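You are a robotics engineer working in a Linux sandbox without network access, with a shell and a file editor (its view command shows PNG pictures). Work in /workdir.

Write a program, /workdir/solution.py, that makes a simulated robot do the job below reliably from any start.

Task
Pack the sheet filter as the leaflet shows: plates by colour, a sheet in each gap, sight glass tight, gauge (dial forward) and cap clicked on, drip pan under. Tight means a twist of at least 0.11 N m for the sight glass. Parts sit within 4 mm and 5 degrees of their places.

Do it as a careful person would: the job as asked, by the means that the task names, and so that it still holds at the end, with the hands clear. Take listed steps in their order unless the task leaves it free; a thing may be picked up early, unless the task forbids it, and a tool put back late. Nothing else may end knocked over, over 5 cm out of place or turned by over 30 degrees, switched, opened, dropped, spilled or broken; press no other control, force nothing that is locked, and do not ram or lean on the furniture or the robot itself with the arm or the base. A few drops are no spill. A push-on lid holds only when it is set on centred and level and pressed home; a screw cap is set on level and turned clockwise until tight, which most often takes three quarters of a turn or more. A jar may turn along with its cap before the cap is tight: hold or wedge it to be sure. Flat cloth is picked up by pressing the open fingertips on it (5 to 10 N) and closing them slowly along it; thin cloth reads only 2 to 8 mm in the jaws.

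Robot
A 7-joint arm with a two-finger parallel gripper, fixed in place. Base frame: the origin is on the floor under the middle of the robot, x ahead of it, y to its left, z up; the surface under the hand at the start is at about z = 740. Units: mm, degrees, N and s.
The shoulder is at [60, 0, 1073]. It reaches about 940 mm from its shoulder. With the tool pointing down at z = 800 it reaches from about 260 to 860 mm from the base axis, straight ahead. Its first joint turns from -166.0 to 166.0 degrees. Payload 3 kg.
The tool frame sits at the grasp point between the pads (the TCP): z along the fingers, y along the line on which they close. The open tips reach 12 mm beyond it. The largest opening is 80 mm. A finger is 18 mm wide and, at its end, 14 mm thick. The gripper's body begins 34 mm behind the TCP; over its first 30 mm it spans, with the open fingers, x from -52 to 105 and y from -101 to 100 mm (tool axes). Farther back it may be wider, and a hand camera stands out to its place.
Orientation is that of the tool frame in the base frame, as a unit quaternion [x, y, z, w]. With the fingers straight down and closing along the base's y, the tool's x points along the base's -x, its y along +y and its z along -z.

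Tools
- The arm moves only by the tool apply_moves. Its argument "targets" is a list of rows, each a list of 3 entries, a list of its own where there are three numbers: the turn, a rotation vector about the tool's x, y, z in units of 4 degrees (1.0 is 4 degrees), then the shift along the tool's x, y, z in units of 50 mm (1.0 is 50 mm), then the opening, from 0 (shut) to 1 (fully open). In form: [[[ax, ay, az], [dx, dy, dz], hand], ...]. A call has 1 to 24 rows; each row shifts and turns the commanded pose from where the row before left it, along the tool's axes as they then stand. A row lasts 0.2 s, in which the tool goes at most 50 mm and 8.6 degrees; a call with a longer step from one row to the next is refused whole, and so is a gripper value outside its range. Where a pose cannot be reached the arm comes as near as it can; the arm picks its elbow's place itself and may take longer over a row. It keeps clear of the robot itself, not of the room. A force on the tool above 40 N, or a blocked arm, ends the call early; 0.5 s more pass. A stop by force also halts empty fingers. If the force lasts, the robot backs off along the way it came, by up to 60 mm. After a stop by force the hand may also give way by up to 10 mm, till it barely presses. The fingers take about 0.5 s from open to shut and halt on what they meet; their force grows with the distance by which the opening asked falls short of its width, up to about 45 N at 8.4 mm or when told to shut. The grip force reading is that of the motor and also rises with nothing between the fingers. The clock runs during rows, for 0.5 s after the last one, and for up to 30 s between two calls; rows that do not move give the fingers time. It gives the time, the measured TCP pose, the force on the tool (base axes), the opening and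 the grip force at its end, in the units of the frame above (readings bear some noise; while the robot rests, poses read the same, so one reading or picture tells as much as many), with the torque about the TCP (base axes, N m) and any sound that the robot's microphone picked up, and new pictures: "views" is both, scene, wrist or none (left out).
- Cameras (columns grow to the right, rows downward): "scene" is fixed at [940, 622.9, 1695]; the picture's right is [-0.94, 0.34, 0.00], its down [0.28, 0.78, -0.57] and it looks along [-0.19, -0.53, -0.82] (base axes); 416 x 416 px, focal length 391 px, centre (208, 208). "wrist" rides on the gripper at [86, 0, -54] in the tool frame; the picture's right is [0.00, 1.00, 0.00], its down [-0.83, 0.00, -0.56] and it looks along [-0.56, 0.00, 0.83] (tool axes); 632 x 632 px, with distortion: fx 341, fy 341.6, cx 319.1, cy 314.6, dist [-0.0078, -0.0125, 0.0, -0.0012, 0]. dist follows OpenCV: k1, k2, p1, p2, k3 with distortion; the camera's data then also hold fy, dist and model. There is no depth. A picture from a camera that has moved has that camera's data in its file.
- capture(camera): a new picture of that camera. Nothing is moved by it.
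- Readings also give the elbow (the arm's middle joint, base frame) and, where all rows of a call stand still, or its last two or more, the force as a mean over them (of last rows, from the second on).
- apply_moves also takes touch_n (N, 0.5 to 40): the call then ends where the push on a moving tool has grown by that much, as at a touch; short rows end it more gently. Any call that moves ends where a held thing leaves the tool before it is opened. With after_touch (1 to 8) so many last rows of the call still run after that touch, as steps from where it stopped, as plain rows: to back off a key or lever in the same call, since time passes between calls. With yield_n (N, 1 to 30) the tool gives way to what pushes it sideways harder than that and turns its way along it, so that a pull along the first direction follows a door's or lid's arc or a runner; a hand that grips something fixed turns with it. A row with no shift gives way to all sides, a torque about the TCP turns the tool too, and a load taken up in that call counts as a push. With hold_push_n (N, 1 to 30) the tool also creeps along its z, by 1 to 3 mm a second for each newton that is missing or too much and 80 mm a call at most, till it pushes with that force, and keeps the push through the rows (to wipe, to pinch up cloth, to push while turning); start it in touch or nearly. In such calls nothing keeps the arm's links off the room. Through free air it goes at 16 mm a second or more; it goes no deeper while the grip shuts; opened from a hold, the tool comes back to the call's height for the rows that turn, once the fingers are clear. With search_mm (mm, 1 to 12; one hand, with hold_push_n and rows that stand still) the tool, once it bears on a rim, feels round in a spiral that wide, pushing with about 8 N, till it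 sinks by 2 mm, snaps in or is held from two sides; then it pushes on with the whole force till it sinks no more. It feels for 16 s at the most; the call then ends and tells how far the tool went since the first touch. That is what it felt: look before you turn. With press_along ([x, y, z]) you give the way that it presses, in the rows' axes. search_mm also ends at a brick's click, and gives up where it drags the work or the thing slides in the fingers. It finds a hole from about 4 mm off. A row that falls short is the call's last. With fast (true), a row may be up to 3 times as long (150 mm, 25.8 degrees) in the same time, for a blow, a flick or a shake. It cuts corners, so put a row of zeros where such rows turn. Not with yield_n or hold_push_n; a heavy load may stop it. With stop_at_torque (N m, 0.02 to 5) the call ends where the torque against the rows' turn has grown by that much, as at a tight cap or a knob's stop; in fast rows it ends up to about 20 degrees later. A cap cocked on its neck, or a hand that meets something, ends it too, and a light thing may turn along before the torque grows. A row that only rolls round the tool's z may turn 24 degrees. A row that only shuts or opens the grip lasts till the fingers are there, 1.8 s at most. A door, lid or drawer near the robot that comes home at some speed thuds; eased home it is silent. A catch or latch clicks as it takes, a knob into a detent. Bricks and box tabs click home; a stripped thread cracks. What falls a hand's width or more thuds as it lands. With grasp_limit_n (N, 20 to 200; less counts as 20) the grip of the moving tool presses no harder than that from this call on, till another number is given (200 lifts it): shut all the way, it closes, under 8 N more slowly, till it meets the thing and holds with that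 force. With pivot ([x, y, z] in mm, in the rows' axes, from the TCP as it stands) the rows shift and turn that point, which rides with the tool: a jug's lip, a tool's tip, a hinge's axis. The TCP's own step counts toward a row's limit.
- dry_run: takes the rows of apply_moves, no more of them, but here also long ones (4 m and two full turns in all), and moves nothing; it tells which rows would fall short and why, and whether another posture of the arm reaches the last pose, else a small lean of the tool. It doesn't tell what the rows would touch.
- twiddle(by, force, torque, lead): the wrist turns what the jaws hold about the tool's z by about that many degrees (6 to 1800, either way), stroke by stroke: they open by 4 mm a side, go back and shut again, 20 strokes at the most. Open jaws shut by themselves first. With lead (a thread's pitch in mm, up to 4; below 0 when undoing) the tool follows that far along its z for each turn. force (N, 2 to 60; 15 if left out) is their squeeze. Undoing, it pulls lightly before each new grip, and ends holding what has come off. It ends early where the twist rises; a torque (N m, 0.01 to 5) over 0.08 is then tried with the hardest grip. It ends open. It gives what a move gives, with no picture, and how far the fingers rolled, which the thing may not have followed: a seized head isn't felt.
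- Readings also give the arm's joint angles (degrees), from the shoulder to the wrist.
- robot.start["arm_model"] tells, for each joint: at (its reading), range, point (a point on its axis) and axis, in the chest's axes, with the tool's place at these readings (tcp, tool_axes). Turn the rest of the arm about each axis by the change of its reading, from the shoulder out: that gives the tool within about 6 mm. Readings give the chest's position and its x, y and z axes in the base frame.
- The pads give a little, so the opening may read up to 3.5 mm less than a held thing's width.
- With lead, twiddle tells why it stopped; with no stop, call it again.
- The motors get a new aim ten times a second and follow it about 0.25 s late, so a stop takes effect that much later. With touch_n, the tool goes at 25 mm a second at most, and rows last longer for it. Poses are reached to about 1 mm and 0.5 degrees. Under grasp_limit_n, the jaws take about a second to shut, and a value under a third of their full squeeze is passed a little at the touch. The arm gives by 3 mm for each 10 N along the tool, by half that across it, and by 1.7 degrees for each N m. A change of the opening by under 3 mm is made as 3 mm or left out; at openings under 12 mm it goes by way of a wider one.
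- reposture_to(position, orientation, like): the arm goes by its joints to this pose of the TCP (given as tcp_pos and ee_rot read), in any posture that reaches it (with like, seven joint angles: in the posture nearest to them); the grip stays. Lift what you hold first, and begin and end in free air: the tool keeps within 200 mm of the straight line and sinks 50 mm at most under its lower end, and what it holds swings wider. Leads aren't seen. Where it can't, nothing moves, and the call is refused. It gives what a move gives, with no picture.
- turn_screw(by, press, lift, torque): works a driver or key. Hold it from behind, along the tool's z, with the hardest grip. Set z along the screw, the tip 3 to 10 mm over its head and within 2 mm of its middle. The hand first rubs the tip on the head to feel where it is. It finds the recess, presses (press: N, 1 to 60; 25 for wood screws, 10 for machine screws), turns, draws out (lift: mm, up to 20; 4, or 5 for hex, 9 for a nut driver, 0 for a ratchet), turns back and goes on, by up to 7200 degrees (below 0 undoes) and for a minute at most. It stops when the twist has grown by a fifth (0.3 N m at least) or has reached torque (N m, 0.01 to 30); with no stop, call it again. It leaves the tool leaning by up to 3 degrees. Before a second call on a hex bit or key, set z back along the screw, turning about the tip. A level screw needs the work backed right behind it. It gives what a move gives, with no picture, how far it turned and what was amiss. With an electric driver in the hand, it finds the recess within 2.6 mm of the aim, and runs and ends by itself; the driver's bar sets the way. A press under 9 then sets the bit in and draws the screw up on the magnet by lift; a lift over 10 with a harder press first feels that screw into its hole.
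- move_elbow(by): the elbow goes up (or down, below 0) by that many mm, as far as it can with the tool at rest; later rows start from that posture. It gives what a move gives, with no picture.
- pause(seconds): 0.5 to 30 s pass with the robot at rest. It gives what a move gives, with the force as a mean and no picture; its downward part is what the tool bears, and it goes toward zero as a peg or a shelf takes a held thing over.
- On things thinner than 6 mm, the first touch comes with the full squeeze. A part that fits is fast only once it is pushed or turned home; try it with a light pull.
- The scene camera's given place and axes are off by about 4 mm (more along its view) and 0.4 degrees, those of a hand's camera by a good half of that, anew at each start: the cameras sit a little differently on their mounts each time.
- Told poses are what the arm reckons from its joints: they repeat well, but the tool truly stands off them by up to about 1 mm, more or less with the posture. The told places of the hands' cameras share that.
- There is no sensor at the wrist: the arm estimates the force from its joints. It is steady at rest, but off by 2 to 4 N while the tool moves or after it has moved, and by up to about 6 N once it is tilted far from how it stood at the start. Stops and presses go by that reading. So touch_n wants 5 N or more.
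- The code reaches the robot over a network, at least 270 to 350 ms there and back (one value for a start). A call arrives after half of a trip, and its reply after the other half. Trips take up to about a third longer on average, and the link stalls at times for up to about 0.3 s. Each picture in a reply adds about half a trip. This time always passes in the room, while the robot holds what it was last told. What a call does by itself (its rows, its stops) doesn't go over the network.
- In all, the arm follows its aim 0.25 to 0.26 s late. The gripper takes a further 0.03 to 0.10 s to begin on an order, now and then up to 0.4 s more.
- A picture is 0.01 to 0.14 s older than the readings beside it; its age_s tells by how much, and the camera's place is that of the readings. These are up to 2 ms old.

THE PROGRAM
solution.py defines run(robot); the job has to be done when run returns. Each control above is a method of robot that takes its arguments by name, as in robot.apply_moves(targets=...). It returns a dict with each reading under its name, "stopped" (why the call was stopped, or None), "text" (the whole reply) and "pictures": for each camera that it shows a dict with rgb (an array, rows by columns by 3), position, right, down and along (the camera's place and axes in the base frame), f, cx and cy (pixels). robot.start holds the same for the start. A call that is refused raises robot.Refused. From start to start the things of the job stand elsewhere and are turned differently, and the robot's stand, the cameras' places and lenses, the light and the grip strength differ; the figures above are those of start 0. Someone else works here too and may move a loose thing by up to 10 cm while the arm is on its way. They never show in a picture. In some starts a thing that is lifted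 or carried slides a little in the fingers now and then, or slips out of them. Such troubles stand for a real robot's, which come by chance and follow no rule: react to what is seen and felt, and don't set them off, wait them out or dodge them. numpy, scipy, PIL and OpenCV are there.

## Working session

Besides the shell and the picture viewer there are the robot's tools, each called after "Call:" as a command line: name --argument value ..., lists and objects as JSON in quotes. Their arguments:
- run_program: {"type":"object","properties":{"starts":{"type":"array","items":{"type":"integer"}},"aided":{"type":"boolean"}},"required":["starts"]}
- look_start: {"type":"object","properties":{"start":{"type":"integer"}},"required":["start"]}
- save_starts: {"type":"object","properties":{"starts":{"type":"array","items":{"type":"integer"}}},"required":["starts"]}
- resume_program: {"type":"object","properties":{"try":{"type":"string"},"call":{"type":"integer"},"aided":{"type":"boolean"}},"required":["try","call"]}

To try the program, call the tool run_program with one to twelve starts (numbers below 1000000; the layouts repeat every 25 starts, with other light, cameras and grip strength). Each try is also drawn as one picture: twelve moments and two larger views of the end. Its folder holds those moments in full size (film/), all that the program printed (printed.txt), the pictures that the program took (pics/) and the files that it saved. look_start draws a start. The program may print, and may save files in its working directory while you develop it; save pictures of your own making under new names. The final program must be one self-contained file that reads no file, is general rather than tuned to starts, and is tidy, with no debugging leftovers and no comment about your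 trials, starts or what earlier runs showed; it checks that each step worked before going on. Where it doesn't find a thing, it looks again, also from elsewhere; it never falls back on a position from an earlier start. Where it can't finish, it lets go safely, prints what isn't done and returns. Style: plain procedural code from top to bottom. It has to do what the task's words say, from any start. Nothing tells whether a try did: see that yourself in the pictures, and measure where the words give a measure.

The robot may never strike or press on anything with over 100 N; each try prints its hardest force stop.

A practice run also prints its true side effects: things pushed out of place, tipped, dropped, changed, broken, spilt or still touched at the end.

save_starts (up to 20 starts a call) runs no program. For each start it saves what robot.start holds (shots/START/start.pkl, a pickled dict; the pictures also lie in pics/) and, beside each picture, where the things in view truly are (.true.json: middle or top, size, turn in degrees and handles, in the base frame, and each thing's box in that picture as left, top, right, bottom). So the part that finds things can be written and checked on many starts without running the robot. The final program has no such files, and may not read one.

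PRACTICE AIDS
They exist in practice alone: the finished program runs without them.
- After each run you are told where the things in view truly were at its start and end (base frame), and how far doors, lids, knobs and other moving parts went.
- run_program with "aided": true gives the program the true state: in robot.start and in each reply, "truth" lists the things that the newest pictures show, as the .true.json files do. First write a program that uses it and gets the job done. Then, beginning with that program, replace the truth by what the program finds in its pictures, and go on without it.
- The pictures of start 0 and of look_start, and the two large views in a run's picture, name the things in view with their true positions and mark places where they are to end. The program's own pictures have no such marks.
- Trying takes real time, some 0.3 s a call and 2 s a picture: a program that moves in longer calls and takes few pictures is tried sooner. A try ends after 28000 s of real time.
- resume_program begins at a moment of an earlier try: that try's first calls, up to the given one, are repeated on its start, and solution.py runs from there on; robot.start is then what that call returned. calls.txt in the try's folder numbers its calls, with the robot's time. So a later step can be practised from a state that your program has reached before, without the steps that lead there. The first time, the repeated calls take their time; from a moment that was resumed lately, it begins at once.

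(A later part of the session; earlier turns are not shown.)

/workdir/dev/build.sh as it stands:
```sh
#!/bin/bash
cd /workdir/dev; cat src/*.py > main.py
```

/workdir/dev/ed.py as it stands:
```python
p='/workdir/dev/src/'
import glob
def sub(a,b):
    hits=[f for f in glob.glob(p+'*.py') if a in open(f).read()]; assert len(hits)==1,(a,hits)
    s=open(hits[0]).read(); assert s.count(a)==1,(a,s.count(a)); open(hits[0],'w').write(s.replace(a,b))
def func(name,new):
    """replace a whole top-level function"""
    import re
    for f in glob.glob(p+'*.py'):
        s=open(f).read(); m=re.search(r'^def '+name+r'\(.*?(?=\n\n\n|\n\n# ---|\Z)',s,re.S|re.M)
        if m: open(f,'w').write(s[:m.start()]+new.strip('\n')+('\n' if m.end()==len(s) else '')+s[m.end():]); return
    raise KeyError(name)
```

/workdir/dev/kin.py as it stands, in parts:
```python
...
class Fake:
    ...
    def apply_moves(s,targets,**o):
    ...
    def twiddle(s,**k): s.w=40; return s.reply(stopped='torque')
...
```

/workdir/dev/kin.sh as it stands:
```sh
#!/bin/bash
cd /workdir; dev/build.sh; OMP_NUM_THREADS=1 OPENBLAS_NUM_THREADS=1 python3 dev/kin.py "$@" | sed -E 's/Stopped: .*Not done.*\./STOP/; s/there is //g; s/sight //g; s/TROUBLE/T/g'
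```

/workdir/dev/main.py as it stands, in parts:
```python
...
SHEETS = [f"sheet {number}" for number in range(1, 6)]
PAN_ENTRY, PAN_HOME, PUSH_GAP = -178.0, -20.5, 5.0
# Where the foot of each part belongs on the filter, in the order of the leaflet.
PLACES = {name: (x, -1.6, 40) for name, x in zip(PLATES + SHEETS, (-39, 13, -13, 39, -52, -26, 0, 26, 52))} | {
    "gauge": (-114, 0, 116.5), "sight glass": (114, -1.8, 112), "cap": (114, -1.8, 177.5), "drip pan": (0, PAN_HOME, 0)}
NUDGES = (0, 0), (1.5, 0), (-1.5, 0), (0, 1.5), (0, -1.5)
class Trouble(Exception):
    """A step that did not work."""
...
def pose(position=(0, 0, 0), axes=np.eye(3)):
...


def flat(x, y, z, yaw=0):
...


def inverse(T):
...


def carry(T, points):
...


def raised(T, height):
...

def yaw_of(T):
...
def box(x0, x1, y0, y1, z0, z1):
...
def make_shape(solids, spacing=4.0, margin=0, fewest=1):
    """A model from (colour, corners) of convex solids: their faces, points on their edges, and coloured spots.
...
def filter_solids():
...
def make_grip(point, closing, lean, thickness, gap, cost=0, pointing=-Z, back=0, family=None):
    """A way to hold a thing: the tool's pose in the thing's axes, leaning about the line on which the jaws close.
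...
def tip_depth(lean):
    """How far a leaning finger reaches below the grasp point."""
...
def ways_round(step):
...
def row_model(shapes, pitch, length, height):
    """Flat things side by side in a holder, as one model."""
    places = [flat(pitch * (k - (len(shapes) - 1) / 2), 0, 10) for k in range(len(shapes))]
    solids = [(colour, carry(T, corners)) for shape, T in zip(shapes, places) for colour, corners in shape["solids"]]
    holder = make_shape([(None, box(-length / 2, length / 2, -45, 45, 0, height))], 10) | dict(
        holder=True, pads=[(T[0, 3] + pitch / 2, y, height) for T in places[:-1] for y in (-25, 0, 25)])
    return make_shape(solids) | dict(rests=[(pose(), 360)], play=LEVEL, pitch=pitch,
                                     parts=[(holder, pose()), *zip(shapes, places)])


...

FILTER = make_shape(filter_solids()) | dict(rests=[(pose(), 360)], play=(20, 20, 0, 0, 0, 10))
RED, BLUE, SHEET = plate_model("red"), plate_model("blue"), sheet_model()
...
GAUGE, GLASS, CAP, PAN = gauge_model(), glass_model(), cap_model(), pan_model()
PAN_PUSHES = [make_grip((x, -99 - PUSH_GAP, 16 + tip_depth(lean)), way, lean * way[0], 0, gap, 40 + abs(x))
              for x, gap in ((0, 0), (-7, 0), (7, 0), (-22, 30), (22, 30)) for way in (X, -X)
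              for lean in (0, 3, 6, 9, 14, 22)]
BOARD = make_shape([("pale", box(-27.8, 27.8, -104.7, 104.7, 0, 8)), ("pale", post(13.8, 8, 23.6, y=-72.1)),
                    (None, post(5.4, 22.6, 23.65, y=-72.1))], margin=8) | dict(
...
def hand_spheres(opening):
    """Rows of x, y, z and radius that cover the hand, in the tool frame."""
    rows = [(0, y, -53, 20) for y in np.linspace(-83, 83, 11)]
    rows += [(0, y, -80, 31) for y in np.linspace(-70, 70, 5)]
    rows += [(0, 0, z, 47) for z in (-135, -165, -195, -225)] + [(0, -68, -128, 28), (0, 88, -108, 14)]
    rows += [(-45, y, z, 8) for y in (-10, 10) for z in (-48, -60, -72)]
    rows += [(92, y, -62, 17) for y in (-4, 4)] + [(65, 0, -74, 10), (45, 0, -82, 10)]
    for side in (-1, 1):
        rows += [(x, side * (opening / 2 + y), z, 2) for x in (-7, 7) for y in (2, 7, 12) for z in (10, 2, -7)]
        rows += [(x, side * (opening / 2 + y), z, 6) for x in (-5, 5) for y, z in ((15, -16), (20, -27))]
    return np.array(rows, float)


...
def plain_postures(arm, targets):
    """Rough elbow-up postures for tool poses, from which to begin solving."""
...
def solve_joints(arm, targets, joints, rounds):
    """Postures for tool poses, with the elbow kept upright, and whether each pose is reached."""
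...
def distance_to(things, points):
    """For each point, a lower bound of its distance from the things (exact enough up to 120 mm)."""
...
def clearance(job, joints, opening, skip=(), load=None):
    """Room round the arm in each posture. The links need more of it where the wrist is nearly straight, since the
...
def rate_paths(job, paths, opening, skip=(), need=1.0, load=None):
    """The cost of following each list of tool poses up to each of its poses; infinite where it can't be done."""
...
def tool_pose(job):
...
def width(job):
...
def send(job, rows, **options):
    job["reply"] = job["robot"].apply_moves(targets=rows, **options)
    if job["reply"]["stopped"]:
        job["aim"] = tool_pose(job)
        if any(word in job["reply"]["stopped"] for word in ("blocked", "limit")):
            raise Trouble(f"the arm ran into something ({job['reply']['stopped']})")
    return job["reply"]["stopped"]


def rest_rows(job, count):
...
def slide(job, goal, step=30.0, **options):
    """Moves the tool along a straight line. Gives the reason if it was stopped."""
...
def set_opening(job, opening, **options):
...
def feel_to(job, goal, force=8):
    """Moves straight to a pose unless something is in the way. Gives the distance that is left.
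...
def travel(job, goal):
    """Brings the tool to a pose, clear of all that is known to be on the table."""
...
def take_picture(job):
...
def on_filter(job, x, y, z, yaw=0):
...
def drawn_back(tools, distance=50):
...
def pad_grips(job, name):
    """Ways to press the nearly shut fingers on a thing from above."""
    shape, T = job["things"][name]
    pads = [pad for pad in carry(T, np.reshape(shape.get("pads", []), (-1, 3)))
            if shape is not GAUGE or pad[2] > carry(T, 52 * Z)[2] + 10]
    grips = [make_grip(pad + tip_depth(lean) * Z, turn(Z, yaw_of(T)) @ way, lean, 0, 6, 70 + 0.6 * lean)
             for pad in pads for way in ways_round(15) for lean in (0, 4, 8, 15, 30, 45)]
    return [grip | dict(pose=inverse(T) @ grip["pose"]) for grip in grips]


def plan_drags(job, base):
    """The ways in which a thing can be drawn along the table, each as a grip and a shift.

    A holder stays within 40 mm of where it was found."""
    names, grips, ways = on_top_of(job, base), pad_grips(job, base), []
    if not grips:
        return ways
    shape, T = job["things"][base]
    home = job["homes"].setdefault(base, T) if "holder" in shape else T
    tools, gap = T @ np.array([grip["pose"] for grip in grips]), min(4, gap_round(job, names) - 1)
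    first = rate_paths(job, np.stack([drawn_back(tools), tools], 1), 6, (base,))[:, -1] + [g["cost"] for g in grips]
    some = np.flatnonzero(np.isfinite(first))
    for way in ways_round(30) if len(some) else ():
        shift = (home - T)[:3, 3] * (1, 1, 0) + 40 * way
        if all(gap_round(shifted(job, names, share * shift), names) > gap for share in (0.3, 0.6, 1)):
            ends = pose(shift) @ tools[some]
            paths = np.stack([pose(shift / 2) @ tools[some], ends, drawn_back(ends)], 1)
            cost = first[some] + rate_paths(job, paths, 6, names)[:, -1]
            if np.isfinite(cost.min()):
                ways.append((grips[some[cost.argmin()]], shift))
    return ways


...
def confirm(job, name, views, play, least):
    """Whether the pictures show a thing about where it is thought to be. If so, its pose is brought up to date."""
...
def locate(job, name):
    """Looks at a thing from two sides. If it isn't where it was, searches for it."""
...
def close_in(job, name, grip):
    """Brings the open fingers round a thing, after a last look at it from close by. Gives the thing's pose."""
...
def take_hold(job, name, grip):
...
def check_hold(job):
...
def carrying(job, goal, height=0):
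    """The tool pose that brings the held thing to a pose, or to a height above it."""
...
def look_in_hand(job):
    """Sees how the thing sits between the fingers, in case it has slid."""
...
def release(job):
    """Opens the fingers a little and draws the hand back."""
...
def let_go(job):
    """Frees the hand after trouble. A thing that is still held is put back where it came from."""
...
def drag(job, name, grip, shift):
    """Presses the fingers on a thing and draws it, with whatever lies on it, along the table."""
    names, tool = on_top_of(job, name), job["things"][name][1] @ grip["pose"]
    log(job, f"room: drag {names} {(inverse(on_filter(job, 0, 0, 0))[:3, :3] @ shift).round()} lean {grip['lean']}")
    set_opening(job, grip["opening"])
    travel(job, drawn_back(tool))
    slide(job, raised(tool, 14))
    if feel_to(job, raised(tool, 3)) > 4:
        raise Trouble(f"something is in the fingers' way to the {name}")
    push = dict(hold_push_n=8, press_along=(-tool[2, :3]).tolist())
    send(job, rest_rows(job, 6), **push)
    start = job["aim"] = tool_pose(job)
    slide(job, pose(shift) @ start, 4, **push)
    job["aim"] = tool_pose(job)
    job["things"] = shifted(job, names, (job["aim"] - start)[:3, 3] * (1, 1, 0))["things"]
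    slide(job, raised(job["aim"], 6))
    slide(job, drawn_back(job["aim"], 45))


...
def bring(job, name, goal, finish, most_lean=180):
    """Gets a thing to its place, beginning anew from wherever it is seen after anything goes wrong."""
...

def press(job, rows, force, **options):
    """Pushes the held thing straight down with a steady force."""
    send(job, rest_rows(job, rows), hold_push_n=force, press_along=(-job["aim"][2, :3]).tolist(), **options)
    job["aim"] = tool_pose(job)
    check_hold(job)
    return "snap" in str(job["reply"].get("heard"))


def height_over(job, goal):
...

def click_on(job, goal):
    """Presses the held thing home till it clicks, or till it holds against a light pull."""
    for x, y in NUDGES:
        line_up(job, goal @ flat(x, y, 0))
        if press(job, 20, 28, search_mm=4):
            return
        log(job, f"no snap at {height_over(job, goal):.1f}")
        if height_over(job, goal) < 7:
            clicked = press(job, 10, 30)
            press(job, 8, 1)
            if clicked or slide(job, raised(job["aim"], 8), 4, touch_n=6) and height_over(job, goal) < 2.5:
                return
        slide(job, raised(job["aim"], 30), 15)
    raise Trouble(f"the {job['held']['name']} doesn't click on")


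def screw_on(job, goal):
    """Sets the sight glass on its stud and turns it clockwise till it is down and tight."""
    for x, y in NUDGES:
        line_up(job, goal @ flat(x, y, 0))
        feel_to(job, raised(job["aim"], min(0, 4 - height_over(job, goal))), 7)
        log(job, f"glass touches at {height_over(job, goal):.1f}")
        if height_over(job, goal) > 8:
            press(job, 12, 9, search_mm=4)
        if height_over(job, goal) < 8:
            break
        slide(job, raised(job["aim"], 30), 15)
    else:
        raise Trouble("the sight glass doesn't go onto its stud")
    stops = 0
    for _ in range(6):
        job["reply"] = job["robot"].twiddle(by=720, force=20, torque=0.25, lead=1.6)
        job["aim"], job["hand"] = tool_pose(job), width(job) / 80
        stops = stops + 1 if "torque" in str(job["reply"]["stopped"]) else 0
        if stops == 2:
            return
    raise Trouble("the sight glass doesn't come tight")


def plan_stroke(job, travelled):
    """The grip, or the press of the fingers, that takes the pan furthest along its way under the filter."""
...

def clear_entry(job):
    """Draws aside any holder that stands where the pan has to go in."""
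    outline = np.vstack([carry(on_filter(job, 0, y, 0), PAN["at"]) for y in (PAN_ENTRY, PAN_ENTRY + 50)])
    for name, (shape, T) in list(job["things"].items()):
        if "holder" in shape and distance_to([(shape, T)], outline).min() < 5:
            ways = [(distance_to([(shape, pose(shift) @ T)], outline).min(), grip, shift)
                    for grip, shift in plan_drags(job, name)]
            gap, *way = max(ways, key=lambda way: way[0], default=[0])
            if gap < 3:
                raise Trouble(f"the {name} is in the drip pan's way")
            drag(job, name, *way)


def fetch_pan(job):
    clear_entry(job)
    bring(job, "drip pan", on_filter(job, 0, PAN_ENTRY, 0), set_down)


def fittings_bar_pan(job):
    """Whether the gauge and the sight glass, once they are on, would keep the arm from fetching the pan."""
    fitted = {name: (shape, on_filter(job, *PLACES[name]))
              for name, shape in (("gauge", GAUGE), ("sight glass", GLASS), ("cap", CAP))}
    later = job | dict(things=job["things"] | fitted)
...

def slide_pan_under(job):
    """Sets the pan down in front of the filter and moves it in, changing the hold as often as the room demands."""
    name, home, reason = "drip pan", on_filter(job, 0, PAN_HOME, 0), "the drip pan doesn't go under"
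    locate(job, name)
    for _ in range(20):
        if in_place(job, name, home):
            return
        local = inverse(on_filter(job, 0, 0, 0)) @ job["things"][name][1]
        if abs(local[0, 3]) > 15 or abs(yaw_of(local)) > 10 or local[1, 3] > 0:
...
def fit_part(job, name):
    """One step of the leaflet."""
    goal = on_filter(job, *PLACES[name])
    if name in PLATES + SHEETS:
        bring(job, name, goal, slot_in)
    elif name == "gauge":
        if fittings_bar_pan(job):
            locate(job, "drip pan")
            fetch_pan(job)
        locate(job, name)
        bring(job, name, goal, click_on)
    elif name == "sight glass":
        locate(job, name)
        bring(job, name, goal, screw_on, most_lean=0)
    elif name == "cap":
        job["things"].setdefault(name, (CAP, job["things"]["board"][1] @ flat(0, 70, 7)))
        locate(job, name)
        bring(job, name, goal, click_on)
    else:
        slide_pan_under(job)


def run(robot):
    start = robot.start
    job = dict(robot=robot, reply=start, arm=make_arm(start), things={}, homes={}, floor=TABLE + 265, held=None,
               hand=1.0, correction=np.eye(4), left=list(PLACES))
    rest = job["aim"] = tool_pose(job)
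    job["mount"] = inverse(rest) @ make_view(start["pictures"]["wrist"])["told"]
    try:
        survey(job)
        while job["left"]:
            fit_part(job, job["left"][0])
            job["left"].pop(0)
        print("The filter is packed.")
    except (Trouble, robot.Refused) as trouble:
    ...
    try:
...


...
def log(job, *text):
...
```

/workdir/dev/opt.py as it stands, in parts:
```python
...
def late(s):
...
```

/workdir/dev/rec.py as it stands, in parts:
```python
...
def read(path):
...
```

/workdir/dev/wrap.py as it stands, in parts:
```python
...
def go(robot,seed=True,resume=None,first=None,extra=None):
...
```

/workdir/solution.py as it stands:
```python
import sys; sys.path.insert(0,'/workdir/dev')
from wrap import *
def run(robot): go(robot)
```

```bash
cd /workdir; for s in 0 14 7; do awk '/plan gauge/{p=1} p' runs/024_start$s/log.txt | grep -a -E 'hold_push|no snap|touch_n.: [67]|glass touch|twid' | grep -v "hold_push_n': 8," | sed -E "s/'press_along': \[[^]]*\]//; s/ q \[[^]]*\]//; s/mean force: \[[^]]*\]//" | cut -c1-260 | head -14; echo; done
```

```text
  [206] 395.7 apply n20 {'hold_push_n': 28, , 'search_mm': 4} [689.1, -29.3, 910.3] F [4.0, 1.2, 3.2] w 49.0 44.6  the tool went since the first touch: [0.7, 0.6, -0.7]
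no snap at 0.3
  [207] 398.6 apply n10 {'hold_push_n': 30, } [687.7, -29.8, 908.9] F [-5.1, 3.6, 30.2] w 49.0 44.7  heard: snap
  [208] 401.0 apply n8 {'hold_push_n': 1, } [687.7, -29.7, 909.0] F [-0.2, -0.5, 0.5] w 49.0 44.7 
  [272] 512.0 apply n2 {'touch_n': 7} [690.2, 199.6, 921.9] F [-1.3, 0.0, -1.9] w 31.0 45.0 stopped in row 2: the force on the tool changed by as much as was asked; the commanded pose now lies on the row's line, as far along as the tool got
glass touches at 4.6
  [273] 554.5 twidd n0 {'by': 720, 'force': 20, 'torque': 0.25, 'lead': 1.6} [690.2, 198.6, 919.2] F [-0.4, 0.8, -1.5] w 48.5 0.1  fingers rolled: 720.0 strokes: 5
  [274] 592.7 twidd n0 {'by': 720, 'force': 20, 'torque': 0.25, 'lead': 1.6} [690.3, 198.8, 918.4] F [-1.9, 0.5, -1.9] w 48.5 0.1  fingers rolled: 332.0 strokes: 4 stopped: the twist at the wrist rose to the torque asked for
  [275] 606.4 twidd n0 {'by': 720, 'force': 20, 'torque': 0.25, 'lead': 1.6} [690.5, 198.6, 918.5] F [-1.8, 0.8, -0.6] w 48.2 0.1  fingers rolled: 13.0 strokes: 2 stopped: the twist at the wrist rose to the torque asked for
  [298] 647.8 apply n20 {'hold_push_n': 28, , 'search_mm': 4} [690.9, 198.7, 932.3] F [-3.3, 0.6, 0.9] w 21.1 45.1  the tool went since the first touch: [0.1, 0.0, -0.9] heard: snap stopped in row 20: it sank and bears again, or is held from two sides; the com

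  [211] 435.5 apply n20 {'hold_push_n': 28, , 'search_mm': 4} [461.5, -371.5, 911.2] F [-1.9, -2.4, 0.7] w 49.0 37.1  the tool went since the first touch: [0.8, -6.1, -11.9] stopped in row 20: it sank and bears again, or is held from two sides; the commanded p
no snap at -2.4
  [212] 438.4 apply n10 {'hold_push_n': 30, } [464.9, -370.4, 909.5] F [-1.8, 3.9, 28.3] w 48.8 36.2 
  [213] 440.8 apply n8 {'hold_push_n': 1, } [462.1, -371.8, 909.7] F [-1.6, -0.9, 0.3] w 48.8 36.0 
  [214] 442.3 apply n3 {'touch_n': 6} [462.3, -371.8, 917.1] F [-2.5, -1.1, -1.3] w 48.8 35.7
  [219] 454.0 apply n20 {'hold_push_n': 28, , 'search_mm': 4} [459.6, -361.6, 908.5] F [-3.9, 0.3, 0.4] w 48.8 36.1  the tool went since the first touch: [-3.1, 2.2, -13.0] heard: snap stopped in row 20: it sank and bears again, or is held from two sides; the 
  [247] 503.5 apply n2 {'touch_n': 7} [628.0, -206.2, 922.2] F [-0.4, 0.1, -3.4] w 31.2 37.4
glass touches at 4.0
  [248] 546.4 twidd n0 {'by': 720, 'force': 20, 'torque': 0.25, 'lead': 1.6} [628.2, -206.4, 920.0] F [-0.5, -0.5, -0.1] w 48.5 0.1  fingers rolled: 720.0 strokes: 5
  [249] 583.9 twidd n0 {'by': 720, 'force': 20, 'torque': 0.25, 'lead': 1.6} [628.0, -206.7, 918.6] F [-0.3, -0.6, -0.4] w 49.2 0.0  fingers rolled: 342.0 strokes: 4 stopped: the twist at the wrist rose to the torque asked for
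  [250] 596.5 twidd n0 {'by': 720, 'force': 20, 'torque': 0.25, 'lead': 1.6} [628.0, -206.7, 918.5] F [-1.2, 1.0, -1.2] w 48.5 0.1  fingers rolled: 1.0 strokes: 2 stopped: the twist at the wrist rose to the torque asked for
  [272] 634.5 apply n20 {'hold_push_n': 28, , 'search_mm': 4} [628.1, -206.2, 931.9] F [-0.2, -0.2, 0.1] w 20.9 37.2  the tool went since the first touch: [-0.2, 0.5, -1.0] heard: snap stopped in row 20: it sank and bears again, or is held from two sides; the 

  [213] 446.1 apply n20 {'hold_push_n': 28, , 'search_mm': 4} [502.1, -327.2, 910.6] F [11.9, 8.5, 8.8] w 49.0 34.4  the tool went since the first touch: [0.8, 3.6, -1.0]
no snap at 0.8
  [214] 448.9 apply n10 {'hold_push_n': 30, } [501.0, -328.5, 908.4] F [5.2, 12.1, 28.1] w 49.0 34.9  heard: snap
  [215] 451.4 apply n8 {'hold_push_n': 1, } [501.0, -328.5, 908.5] F [8.8, 5.2, -0.4] w 49.0 34.4 
  [279] 569.0 apply n2 {'touch_n': 7} [664.0, -170.1, 924.3] F [-1.5, 0.0, -1.1] w 31.0 35.2 stopped in row 2: the force on the tool changed by as much as was asked; the commanded pose now lies on the row's line, as far along as the tool got
glass touches at 4.7
  [280] 611.2 twidd n0 {'by': 720, 'force': 20, 'torque': 0.25, 'lead': 1.6} [663.6, -170.3, 921.4] F [-1.5, -0.3, -0.5] w 48.2 0.1  fingers rolled: 720.0 strokes: 5
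  [281] 649.2 twidd n0 {'by': 720, 'force': 20, 'torque': 0.25, 'lead': 1.6} [663.6, -169.9, 920.0] F [-1.1, -0.1, -0.5] w 48.2 0.0  fingers rolled: 322.0 strokes: 4 stopped: the twist at the wrist rose to the torque asked for
  [282] 662.1 twidd n0 {'by': 720, 'force': 20, 'torque': 0.25, 'lead': 1.6} [663.7, -169.4, 920.4] F [-0.5, 0.0, -0.5] w 48.5 0.1  fingers rolled: 2.0 strokes: 2 stopped: the twist at the wrist rose to the torque asked for
  [304] 706.6 apply n20 {'hold_push_n': 28, , 'search_mm': 4} [663.8, -169.9, 932.6] F [-0.1, 1.3, -0.2] w 21.2 35.2  the tool went since the first touch: [-0.2, -0.3, -1.0] heard: snap stopped in row 20: it sank and bears again, or is held from two sides; the
```

```bash
cd /workdir/dev; python3 - <<'E'
from ed import *
sub('''    rows += [(0, y, -80, 31) for y in np.linspace(-70, 70, 5)]
''','''    rows += [(0, y, -80, 31) for y in np.linspace(-70, 70, 5)]
    rows += [(x, y, z, 16) for x in (-12, 12) for y in (-88, 88) for z in (-70, -98)]
''')
sub('''    holder = make_shape([(None, box(-length / 2, length / 2, -45, 45, 0, height))], 10) | dict(
        holder=True, pads=[(T[0, 3] + pitch / 2, y, height) for T in places[:-1] for y in (-25, 0, 25)])
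''','''    holder = make_shape([(None, box(-length / 2, length / 2, -45, 45, 0, height))], 10) | dict(holder=True, lift=45)
''')
sub('''PAN_PUSHES = [make_grip((x, -99 - PUSH_GAP, 16 + tip_depth(lean)), way, lean * way[0], 0, gap, 40 + abs(x))
              for x, gap in ((0, 0), (-7, 0), (7, 0), (-22, 30), (22, 30)) for way in (X, -X)
              for lean in (0, 3, 6, 9, 14, 22)]
''','''# Places for the fingertips just before the pan's knob and just beside the sheet holder's end, to push from.
PAN_PUSHES = [make_grip((x, -90 - PUSH_GAP - tip_depth(90 - lean), 16 + tip_depth(lean)), way, lean * way[0], 0, gap,
                        40 + abs(x))
              for x, gap in ((0, 0), (-7, 0), (7, 0), (-22, 30), (22, 30)) for way in (X, -X)
              for lean in (0, 3, 6, 9, 14, 22)]
HOLDER_PUSHES = [make_grip((96 + PUSH_GAP + tip_depth(90 - abs(lean)), 0, 3 + tip_depth(lean)), way, lean * way[1], 0, 0)
                 for way in (Y, -Y) for lean in (0, 10, 20, 30)]
''')
sub('''    job["reply"] = job["robot"].apply_moves(targets=rows, **options)
''','''    job["reply"] = job["robot"].apply_moves(targets=rows, **options)
    job["clicked"] |= "snap" in str(job["reply"].get("heard"))
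''')
sub('''               hand=1.0, correction=np.eye(4), left=list(PLACES))''','''               hand=1.0, clicked=False, correction=np.eye(4), left=list(PLACES))''')
sub('''    slide(job, raised(job["aim"], 6))
    slide(job, drawn_back(job["aim"], 45))''','''    slide(job, raised(job["aim"], 14))
    slide(job, drawn_back(job["aim"], 36))''')
func('press','''
def press(job, rows, force, **options):
    """Pushes the held thing straight down with a steady force."""
    send(job, rest_rows(job, rows), hold_push_n=force, press_along=(-job["aim"][2, :3]).tolist(), **options)
    job["aim"] = tool_pose(job)
    check_hold(job)
''')
func('line_up','''
def seat(job, goal):
    """Lowers the held thing onto its stud or into its socket, and feels round for that if it comes down on the rim."""
    for x, y in NUDGES:
        look_in_hand(job)
        if height_over(job, goal) > 10:
            slide(job, carrying(job, goal @ flat(x, y, 0), job["held"]["shape"]["lift"]))
            slide(job, carrying(job, goal @ flat(x, y, 0), 18), 15)
        feel_to(job, raised(job["aim"], min(0, 3 - height_over(job, goal))), 7)
        log(job, f"touches at {height_over(job, goal):.1f}")
        if height_over(job, goal) > 8:
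            press(job, 12, 9, search_mm=4)
        if height_over(job, goal) < 8:
            return
        slide(job, raised(job["aim"], 30), 15)
    raise Trouble(f"the {job['held']['name']} doesn't find its seat")
''')
func('click_on','''
def click_on(job, goal):
    """Presses the held thing home till it clicks, or till it holds against a light pull."""
    for _ in range(3):
        job["clicked"] = False
        seat(job, goal)
        press(job, 10, 30)
        press(job, 8, 1)
        if job["clicked"] or slide(job, raised(job["aim"], 8), 4, touch_n=6) and height_over(job, goal) < 2.5:
            return
        log(job, f"no snap at {height_over(job, goal):.1f}")
        slide(job, raised(job["aim"], 30), 15)
    raise Trouble(f"the {job['held']['name']} doesn't click on")
''')
func('screw_on','''
def screw_on(job, goal):
    """Sets the sight glass on its stud and turns it clockwise till it has twice held against the full twist."""
    seat(job, goal)
    stops = 0
    for _ in range(6):
        job["reply"] = job["robot"].twiddle(by=720, force=20, torque=0.25, lead=1.6)
        job["aim"], job["hand"] = tool_pose(job), width(job) / 80
        stops = stops + 1 if "torque" in str(job["reply"]["stopped"]) else 0
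        if stops == 2:
            return
    raise Trouble("the sight glass doesn't come tight")
''')
func('clear_entry','''
def clear_entry(job):
    """Pushes the empty sheet holder a little aside if its end stands where the pan has to go in."""
    shape, T = job["things"]["sheet holder"]
    lane = np.vstack([carry(on_filter(job, 0, y, 0), PAN["at"]) for y in (PAN_ENTRY, PAN_ENTRY + 50)])
    gaps = [distance_to([(shape, T @ flat(-shift, 0, 0))], lane).min() for shift in range(40)]
    if gaps[0] > 4:
        return
    shift = next((shift for shift, gap in enumerate(gaps) if gap > 12), 40)
    paths = [[drawn_back(T @ push["pose"]), T @ push["pose"], T @ flat(-shift - PUSH_GAP, 0, 0) @ push["pose"]]
             for push in HOLDER_PUSHES]
    cost = rate_paths(job, paths, 0, ("sheet holder",))[:, -1] + [push["lean"] for push in HOLDER_PUSHES]
    if np.isinf(cost.min()):
        raise Trouble("the sheet holder is in the drip pan's way")
    above, beside, end = paths[cost.argmin()]
    log(job, f"room: push holder {shift} {cost.round()}")
    set_opening(job, 0)
    travel(job, above)
    if feel_to(job, beside) < 2.5:
        job["things"]["sheet holder"] = shape, T @ flat(feel_to(job, end, 12) - shift, 0, 0)
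    slide(job, drawn_back(pose(PUSH_GAP * T[:3, 0]) @ job["aim"]), 15)
''')
func('slide_pan_under','''
def make_stroke(job, grip, end):
    """Moves the pan along its way: held in the jaws, drawn by the fingers pressed on it, or pushed by its knob."""
    name, goal = "drip pan", on_filter(job, 0, end, 0)
    missing = (goal - job["things"][name][1])[:3, 3] * (1, 1, 0)
    if grip["thickness"]:
        take_hold(job, name, grip)
        slide(job, carrying(job, goal @ flat(0, -missing @ goal[:3, 1], 1.5)), 5)
        feel_to(job, carrying(job, goal, 1.5))
        slide(job, raised(job["aim"], -1.5))
        release(job)
    elif grip["opening"] == PAD_OPENING:
        drag(job, name, grip, missing)
    else:
        close_in(job, name, grip)
        feel_to(job, goal @ flat(0, PUSH_GAP, 0) @ grip["pose"])
        job["things"][name] = PAN, tool_pose(job) @ inverse(grip["pose"]) @ flat(0, -PUSH_GAP, 0)
        slide(job, drawn_back(pose(-PUSH_GAP * goal[:3, 1]) @ job["aim"]), 15)


def slide_pan_under(job):
    """Sets the pan down in front of the filter and moves it in, changing the hold as often as the room demands."""
    name, slack, reason = "drip pan", 1, "the drip pan doesn't go under"
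    locate(job, name)
    for _ in range(20):
        local = inverse(on_filter(job, 0, 0, 0)) @ job["things"][name][1]
        try:
            if abs(local[0, 3]) > 15 or abs(yaw_of(local)) > 10 or local[1, 3] > 0:
                fetch_pan(job)
                continue
            if local[1, 3] > PAN_HOME - slack:
                return
            grip, end = plan_stroke(job, local[1, 3])
            log(job, f"stroke {local[1, 3]:.0f} to {end:.0f} grip {grip['pose'][:3, 3].round()} lean {grip['lean']} o{grip['opening']}")
            make_stroke(job, grip, end)
            slack = 3 if end > PAN_HOME - 3 else 1
            if confirm(job, name, [take_picture(job)], (4, 4, 0, 0, 0, 3), 0.45):
                continue
        except Trouble as trouble:
            log(job, "TROUBLE", trouble)
            reason = str(trouble)
            if job["held"]:
                release(job)
            let_go(job)
        locate(job, name)
    raise Trouble(reason)
''')
sub('''PAN_ENTRY, PAN_HOME, PUSH_GAP = -178.0, -20.5, 5.0''','''PAN_ENTRY, PAN_HOME, PUSH_GAP, PAD_OPENING = -178.0, -20.5, 5.0, 6.0''')
sub('''lean, 0, 6, 70 + 0.6 * lean)''','''lean, 0, PAD_OPENING, 70 + 0.6 * lean)''')
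sub('''np.stack([drawn_back(tools), tools], 1), 6, (base,))[:, -1] + [g["cost"] for g in grips]''','''np.stack([drawn_back(tools), tools], 1), PAD_OPENING, (base,))[:, -1]
    first += [grip["cost"] for grip in grips]''')
sub('''rate_paths(job, paths, 6, names)''','''rate_paths(job, paths, PAD_OPENING, names)''')
E
cd ..; grep -n "M.click_on" dev/kin.py | head -2; python3 - <<'E'
import sys; sys.path.insert(0,'/workdir/dev')
import subprocess; subprocess.run('/workdir/dev/build.sh')
from main import *
for g in HOLDER_PUSHES[:4]+HOLDER_PUSHES[-1:]+PAN_PUSHES[4:5]+PAN_PUSHES[10:11]: print(g['pose'][:3,3].round(1),g['pose'][:3,2].round(2))
E
time dev/kin.sh all late
```

```text
53:    M.take_picture=lambda job:dict(eye=M.tool_pose(job)@job['mount']); M.click_on=M.screw_on=M.set_down; M.print=lambda *a,**k:print(*a,**({'file':R.txt}|k))
[110.   0.  15.] [ 0.  0. -1.]
[111.9   0.   16.4] [-0.17  0.   -0.98]
[113.6   0.   17.4] [-0.34  0.   -0.94]
[114.8   0.   17.9] [-0.5   0.   -0.87]
[114.8   0.   17.9] [-0.5   0.   -0.87]
[   0.  -106.6   29.8] [ 0.    0.24 -0.97]
[   0.  -106.6   29.8] [ 0.    0.24 -0.97]
0: drip pan inf/168; gauge inf/inf; room: drag ['board', 'gauge', 'glass', 'cap'] [-20.  35.   0.] lean 15; glass inf/205; glass inf/127; -151o22; -125o22; -74o6.0; room: drag ['drip pan'] [-0. 51.  0.] lean 15; -59o36; -26o0; -20o0 (41s)
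1: gauge inf/292; -110o22; -53o36; -20o0 (26s)
2: glass inf/199; glass inf/131; room: push holder 27 [inf 69. 55. 60. inf 69. 55. 60.]; -68o36; -23o36 (57s)
3: glass inf/193; glass inf/125; -35o36; -20o36 (32s)
4: -44o6.0; room: drag ['drip pan'] [  0. 134.   0.] lean 4; -20o0 (15s)
5: -101o22; -35o36; -20o0 (18s)
6: -35o36; -20o36 (20s)
7: gauge inf/inf; room: drag ['board', 'gauge', 'glass', 'cap'] [-10.  39.   0.] lean 8; glass inf/218; glass inf/128; -104o22; -35o36; -20o0 (33s)
8: glass inf/212; glass inf/132; T the sheet holder is in the drip pan's way; STOP (18s)
9: glass inf/126; -68o36; -20o0 (37s)
10: -98o22; -35o36; -20o36 (21s)
11: drip pan inf/inf; room: drag ['drip pan'] [-28.  28.   0.] lean 15; room: drag ['drip pan'] [10. 39.  0.] lean 8; T no way to hold the drip pan; STOP (127s)
12: -122o22; -44o6.0; room: drag ['drip pan'] [ 0. 77.  0.] lean 4; -20o0 (14s)
13: glass inf/193; glass inf/125; -44o36; -20o36 (27s)
14: gauge inf/inf; room: aside glass 35; gauge inf/391; gauge 156/156; -101o22; -35o36; -20o0 (65s)
15: -122o22; -56o36; -20o0 (16s)
16: -98o22; -20o0 (16s)
17: glass inf/216; glass inf/129; -110o22; -56o36; -20o0 (25s)
18: gauge inf/251; -47o6.0; room: drag ['drip pan'] [ -0. 131.   0.] lean 8; -20o0 (22s)
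19: gauge inf/167; glass inf/93; cap inf/inf; room: drag ['board', 'cap'] [-40.  -0.   0.] lean 30; -160o22; -139o22; -119o22; -74o6.0; room: drag ['drip pan'] [-0. 45.  0.] lean 15; -53o36; -26o0; -20o0 (39s)
20: -68o36; -23o36 (31s)
21: glass inf/191; glass inf/123; -56o36; -20o0 (27s)
22: glass inf/253; glass inf/144; -160o6.0; room: drag ['drip pan'] [-0. 18.  0.] lean 0; -139o6.0; room: drag ['drip pan'] [-0. 21.  0.] lean 0; -119o6.0; room: drag ['drip pan'] [ 0. 21.  0.] lean 0; -98o6.0; -59o6.0; room: drag ['drip pan'] [ 0. 39.  0.] lean 8; -41o6.0; room: drag ['drip pan'] [ 0. 18.  0.] lean 0; -26o0; -20o0 (39s)
23: gauge inf/283; -20o36 (32s)
24: glass inf/209; glass inf/130; -44o36; -20o36 (28s)
real	6m58.384s
user	13m29.365s
sys	0m9.182s
```

```bash
cd /workdir/dev; python3 - <<'E'
from ed import *
sub('''HOLDER_PUSHES = [make_grip((96 + PUSH_GAP + tip_depth(90 - abs(lean)), 0, 3 + tip_depth(lean)), way, lean * way[1], 0, 0)
                 for way in (Y, -Y) for lean in (0, 10, 20, 30)]
''','''HOLDER_PUSHES = [holder_push(way, lean) for way in ways_round(30) for lean in (0, 10, 20, 30, 40)]
''')
sub('''FILTER = make_shape(filter_solids())''','''def holder_push(closing, lean):
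    tool = make_grip((0, 0, 3 + tip_depth(lean)), closing, lean, 0, 0)["pose"]
    return pose((96 + PUSH_GAP - carry(tool, box(-9, 9, -14, 14, 5, 12))[:, 0].min()) * X) @ tool


FILTER = make_shape(filter_solids())''')
sub('''    paths = [[drawn_back(T @ push["pose"]), T @ push["pose"], T @ flat(-shift - PUSH_GAP, 0, 0) @ push["pose"]]
             for push in HOLDER_PUSHES]
    cost = rate_paths(job, paths, 0, ("sheet holder",))[:, -1] + [push["lean"] for push in HOLDER_PUSHES]
''','''    paths = np.array([[drawn_back(T @ push), T @ push, T @ flat(-shift - PUSH_GAP, 0, 0) @ push]
                      for push in HOLDER_PUSHES])
    cost = rate_paths(job, paths[:, :2], 0)[:, -1] + rate_paths(job, paths, 0, ("sheet holder",))[:, -1]
''')
sub('''log(job, f"room: push holder {shift} {cost.round()}")''','''log(job, f"room: push holder {shift} {cost.min().round()} {HOLDER_PUSHES[cost.argmin()][:3, 1:].T.round(1).tolist()}")''')
E
cd ..; time dev/kin.sh 2,8 late
```

```text
2: glass inf/199; glass inf/131; room: push holder 27 55.0 [[-0.9, 0.5, 0.0], [-0.1, -0.2, -1.0], [118.6, 0.0, 16.4]]; -68o36; -23o36 (52s)
8: glass inf/212; glass inf/132; T the sheet holder is in the drip pan's way; STOP (18s)
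real	0m52.707s
user	1m10.016s
sys	0m0.579s
```

```bash
cd /workdir; cat dev/why.py; cat > dev/t1.py <<'E'
from opt import *
job=late(8); th=job['things']
for n,S in (('gauge',GAUGE),('sight glass',GLASS),('cap',CAP)): th[n]=S,on_filter(job,*PLACES[n])
shape,T=th['sheet holder']; F=inverse(th['filter'][1]); print((F@T)[:3,3],yaw_of(F@T),'robot',carry(F,job['arm']['point'][1]))
for p in HOLDER_PUSHES:
    tools=np.array([drawn_back(T@p),T@p,T@flat(-30,0,0)@p]); q,ok=solve_joints(job['arm'],tools,plain_postures(job['arm'],tools),30)
    if ok.any(): print(p[:3,1:].T.round(1).tolist(),ok,clearance(job,q,0).round(),clearance(job,q,0,('sheet holder',)).round(),q[1].round())
E
python3 dev/t1.py | head -40
```

```text
import sys; sys.path.insert(0,'/workdir/dev')
from panmap import *
np.set_printoptions(precision=1,suppress=True,linewidth=200)
def why(job,name,T,top=3,grips=None):
    shape=job['things'][name][0]; G=grips or shape['grips']; arm=job['arm']; tools=T@np.array([g['pose'] for g in G]); tilt=np.degrees(np.arccos(np.clip(-tools[:,2,2],-1,1)))
    q,ok=solve_joints(arm,tools,plain_postures(arm,tools),30); ok&=tilt<70; ids=np.flatnonzero(ok); c=np.full(len(G),-99.)
    op=np.array([g['opening'] for g in G])
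    for o in np.unique(op[ids]): m=ids[op[ids]==o]; c[m]=clearance(job,q[m],o,(name,))
    print('  ',name,'reach',len(ids),'clear',(c>1).sum())
    for k in np.argsort(-c)[:top]:
        per={n:clearance(job|dict(things={n:t},floor=0),q[k:k+1],op[k])[0] for n,t in job['things'].items() if n!=name}; per['floor']=clearance(job|dict(things={}),q[k:k+1],op[k])[0]
        print('     ',round(c[k],1),min(per,key=per.get),'tilt',round(tilt[k]),'lean',G[k]['lean'],G[k]['pose'][:3,3].round(),'q4',round(q[k,3]))
def show(job,names):
    F=job['things']['filter'][1]; print('robot',carry(inverse(F),job['arm']['point'][1])[:2].round(),*[f"{n} {carry(inverse(F),middle_of(job,n)).round()} y{yaw_of(inverse(F)@job['things'][n][1]):.0f} z{(inverse(F)@job['things'][n][1])[:3,2]}" for n in names])
[-136.8 -223.2    0. ] -0.11551749087455367 robot [-135.6  579.1  332.9]
[[-0.5, 0.9, 0.0], [-0.2, -0.1, -1.0], [117.5, 0.0, 16.4]] [ True False False] [ 26. -42. -18.] [ 35. -42.  -6.] [  11.   80.   -1.   40.   -9.   62. -105.]
[[-0.5, 0.9, 0.0], [-0.3, -0.2, -0.9], [118.9, 0.0, 17.4]] [ True  True  True] [ 11. -16. -27.] [ 11. -16. -27.] [ 12.  77.  -0.  42. -23.  56. -96.]
[[-0.5, 0.9, 0.0], [-0.4, -0.2, -0.9], [119.9, 0.0, 17.9]] [ True  True  True] [-20. -37. -50.] [-20. -37. -50.] [ 13.  75.  -0.  47. -36.  55. -86.]
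[[-0.5, 0.9, 0.0], [-0.6, -0.3, -0.8], [120.7, 0.0, 18.0]] [ True  True  True] [-44. -42. -55.] [-44. -42. -55.] [ 15.  76.  -0.  47. -48.  56. -77.]
[[-0.9, 0.5, 0.0], [-0.1, -0.2, -1.0], [118.6, 0.0, 16.4]] [ True  True  True] [ 24.  -5. -18.] [39. -5. -3.] [   9.   74.   -0.   48.   -8.   51. -136.]
[[-0.9, 0.5, 0.0], [-0.2, -0.3, -0.9], [119.4, 0.0, 17.4]] [ True  True  True] [  4. -41. -41.] [  4. -41. -41.] [  10.   68.   -0.   61.  -21.   37. -125.]
[[-0.9, 0.5, 0.0], [-0.3, -0.4, -0.9], [120.0, 0.0, 17.9]] [ True  True  True] [-30. -53. -53.] [-30. -53. -53.] [  10.   66.   -1.   67.  -39.   29. -108.]
[[-0.9, 0.5, 0.0], [-0.3, -0.6, -0.8], [120.4, 0.0, 18.0]] [ True  True  True] [-48. -51. -53.] [-48. -51. -53.] [ 11.  66.  -2.  68. -62.  27. -88.]
[[-1.0, 0.0, 0.0], [-0.0, -0.2, -1.0], [115.0, 0.0, 16.4]] [ True  True  True] [ 20.  -2. -18.] [42. -2.  0.] [   8.   71.   -0.   53.   -2.   45. -170.]
[[-1.0, 0.0, 0.0], [-0.0, -0.3, -0.9], [115.0, 0.0, 17.4]] [ True  True  True] [  8. -34. -33.] [  8. -34. -33.] [   8.   66.   -0.   67.   -6.   27. -167.]
[[-1.0, 0.0, 0.0], [-0.0, -0.5, -0.9], [115.0, 0.0, 17.9]] [ True  True  True] [-42. -58. -61.] [-42. -58. -61.] [   9.   65.   -2.   75.  -12.   11. -160.]
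[[-1.0, 0.0, 0.0], [-0.0, -0.6, -0.8], [115.0, 0.0, 18.0]] [ True  True  True] [-65. -82. -77.] [-65. -82. -77.] [  15.   66.  -11.   79.   -7.   -4. -158.]
[[-0.9, -0.5, 0.0], [0.2, -0.4, -0.9], [115.8, 0.0, 17.9]] [ True False False] [-29. -41. -39.] [-29. -41. -39.] [  -9.   68.   22.   73.  -14.   15. -202.]
[[-0.9, -0.5, 0.0], [0.3, -0.6, -0.8], [115.0, 0.0, 18.0]] [ True  True  True] [-80. -76. -71.] [-80. -76. -71.] [ -16.   71.   29.   77.  -22.    3. -202.]
[[-0.5, -0.9, 0.0], [0.3, -0.2, -0.9], [113.8, 0.0, 17.4]] [ True  True  True] [ 17.  -4. -15.] [25.  4.  4.] [  6.  71.   0.  55.  23.  44. 110.]
[[-0.5, -0.9, 0.0], [0.4, -0.3, -0.9], [112.6, 0.0, 17.9]] [ True  True  True] [  7.  -9. -16.] [ 7. -9.  3.] [ 5. 68.  0. 61. 39. 39. 96.]
[[-0.5, -0.9, 0.0], [0.6, -0.3, -0.8], [111.2, 0.0, 18.0]] [ True  True  True] [ -3. -18. -18.] [ -3. -15.   3.] [ 4. 68.  1. 63. 57. 39. 81.]
```

```bash
cd /workdir/dev; python3 - <<'E'
from ed import *
sub('''def fetch_pan(job):
    clear_entry(job)
    bring(job, "drip pan", on_filter(job, 0, PAN_ENTRY, 0), set_down)
''','''def fetch_pan(job):
    bring(job, "drip pan", on_filter(job, 0, PAN_ENTRY, 0), set_down)
''')
sub('''        if fittings_bar_pan(job):
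''','''        clear_entry(job)
        if fittings_bar_pan(job):
''')
E
cd ..; time dev/kin.sh 2,8 late
```

```text
2: room: push holder 27 55.0 [[-0.9, 0.5, 0.0], [-0.1, -0.2, -1.0], [118.6, 0.0, 16.4]]; glass inf/200; glass inf/131; -68o36; -23o36 (53s)
8: STOP (0s)
real	0m53.427s
user	0m52.872s
sys	0m0.611s
```

```bash
cd /workdir; cat > dev/t1.py <<'E'
from opt import *
job=late(8); th=job['things']
shape,T=th['sheet holder']; F=inverse(th['filter'][1]); res=[]
for y in (-30,0,30):
 for dz in (0,12):
  for w in ways_round(15):
   for lean in (0,5,10,15,20,30):
    p=flat(0,y,dz)@holder_push(w,lean)
    tools=np.array([drawn_back(T@p),T@p,T@flat(-30,0,0)@p]); q,ok=solve_joints(job['arm'],tools,plain_postures(job['arm'],tools),30)
    if ok.all():
        a,b=clearance(job,q,0),clearance(job,q,0,('sheet holder',)); res.append((min(a[:2].min(),b.min()),y,dz,w.round(1),lean,a.round(),b.round(),q[1].round()))
for r in sorted(res,key=lambda r:-r[0])[:14]: print(*r)
E
python3 dev/t1.py | head -40
```

```text
6.0525176510054735 0 12 [-0.7  0.7  0. ] 10 [ 36.   6. -16.] [40.  9. 10.] [  10.   75.   -0.   44.  -10.   56. -120.]
5.946302448665833 30 12 [-0.7  0.7  0. ] 5 [ 17.   6. -18.] [17. 13. 14.] [   9.   66.   -0.   59.   -5.   52. -122.]
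5.946302448620642 30 12 [0.7 0.7 0. ] 5 [ 34.   6. -18.] [34. 15. 15.] [  9.  75.  -0.  41.  -3.  68. -34.]
5.8764180059801845 30 12 [-0.5  0.9  0. ] 5 [ 10.   6. -18.] [10. 10.  9.] [   9.   67.   -0.   57.   -6.   54. -107.]
5.876418005949745 30 12 [0.5 0.9 0. ] 5 [ 24.   6. -18.] [24. 15. 15.] [  9.  73.  -0.  44.  -4.  66. -49.]
5.81540124846687 30 12 [-0.9  0.5  0. ] 5 [ 32.   6. -18.] [32. 13. 13.] [   9.   65.   -0.   61.   -4.   50. -138.]
5.7556030943408985 30 12 [0.3 1.  0. ] 10 [ 18.   6. -16.] [18. 14. 15.] [ 10.  76.  -0.  40. -10.  69. -61.]
5.732050807614868 30 12 [-0.5  0.9  0. ] 0 [ 13.   6. -19.] [13. 13. 14.] [   8.   69.   -0.   53.    0.   58. -111.]
5.732050807584088 30 12 [0.5 0.9 0. ] 0 [ 18.   6. -19.] [18. 15. 15.] [  8.  69.  -0.  53.   0.  58. -51.]
5.732050807567845 30 12 [ 0.5 -0.9  0. ] 0 [ 13.   6. -19.] [13. 13. 14.] [ 8. 69. -0. 54.  0. 58. 69.]
5.693353187304524 0 12 [-0.9  0.5  0. ] 10 [ 35.   6. -17.] [45.  6.  7.] [   9.   72.   -0.   50.   -8.   51. -136.]
5.610510429678925 30 12 [0.3 1.  0. ] 5 [ 16.   6. -18.] [16. 13. 12.] [  9.  71.  -0.  48.  -5.  62. -63.]
5.531512568177035 0 12 [-1.   0.3  0. ] 10 [ 33.   6. -19.] [45.  6.  7.] [   9.   70.   -0.   53.   -5.   48. -153.]
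5.492635105851733 30 12 [-1.   0.3  0. ] 5 [ 33.   5. -18.] [45. 13. 14.] [   9.   65.   -0.   62.   -3.   48. -154.]
```

```bash
cd /workdir/dev; python3 - <<'E'
from ed import *
func('holder_push','''
def holder_push(closing, lean, y):
    """A tool pose with the shut fingertips beside the sheet holder's end, 15 mm from its last rib."""
    tool = make_grip((0, y, 16 + tip_depth(lean)), closing, lean, 0, 0)["pose"]
    return pose((101.5 - carry(tool, box(-9, 9, -14, 14, 5, 12))[:, 0].min()) * X) @ tool
''')
sub('''HOLDER_PUSHES = [holder_push(way, lean) for way in ways_round(30) for lean in (0, 10, 20, 30, 40)]''','''HOLDER_PUSHES = [holder_push(way, lean, y) for way in ways_round(15) for lean in (0, 5, 10, 20) for y in (-15, 0, 15)]''')
sub('''# Places for the fingertips just before the pan's knob and just beside the sheet holder's end, to push from.
''','''# Places for the fingertips just before the pan's knob, to push from.
''')
sub('''    paths = np.array([[drawn_back(T @ push), T @ push, T @ flat(-shift - PUSH_GAP, 0, 0) @ push]
                      for push in HOLDER_PUSHES])
''','''    paths = np.array([[drawn_back(T @ push), T @ push, T @ flat(-shift - 15, 0, 0) @ push] for push in HOLDER_PUSHES])
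''')
E
cd ..; time dev/kin.sh 2,8 late
```

```text
2: room: push holder 27 24.0 [[-1.0, -0.3, 0.0], [0.0, -0.2, -1.0], [117.1, 15.0, 29.4]]; glass inf/200; glass inf/131; -68o36; -23o36 (55s)
8: room: push holder 24 36.0 [[-1.0, 0.0, 0.0], [-0.0, -0.2, -1.0], [115.5, 15.0, 29.4]]; glass inf/212; glass inf/132; -98o6.0; room: drag ['drip pan'] [ 0. 80.  0.] lean 0; -53o36; -20o0 (28s)
real	0m55.348s
user	1m21.695s
sys	0m1.038s
```

```bash
cd /workdir; cat > dev/final.py <<'E'
"""builds the self-contained program"""
import glob,re,sys
src=''.join(open(f).read() for f in sorted(glob.glob('/workdir/dev/src/*.py')) if 'z_dev' not in f)
lines=[l for l in src.split('\n') if not re.match(r'\s*(note|log|keep)\(job',l)]
out=re.sub(r'\n{4,}','\n\n\n','\n'.join(lines)).rstrip('\n')+'\n'
out=re.sub(r'\n+(# -{20})',r'\n\n\n\1',out)
compile(out,'solution.py','exec')
for i,l in enumerate(out.split('\n'),1):
    if len(l)>120: print('long',i,len(l),l.strip()[:60])
open(sys.argv[1] if len(sys.argv)>1 else '/workdir/dev/final_out.py','w').write(out); print(len(out.split('\n')),'lines')
E
python3 dev/final.py; python3 -m pyflakes dev/final_out.py 2>&1 | head
cat > dev/devsol.py <<'E'
import sys; sys.path.insert(0,'/workdir/dev')
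from wrap import *
def run(robot): go(robot,seed=False)
E
cp dev/devsol.py solution.py; dev/build.sh
```

```text
long 224 121 for roll in range(-52, 53, 13) for side in (-1, 1) for lean 
long 229 121 pads=[(x, y, z) for y in (-11, 11) for x, z in ((0, 52), (13
long 498 121 return carry(job["held"]["pose"], np.vstack([shape["corners"
long 1331 124 if confirm(job, name, [take_picture(job)], (0.6, 0.6, 0.6, 0
1543 lines
python3.13: No module named pyflakes
```

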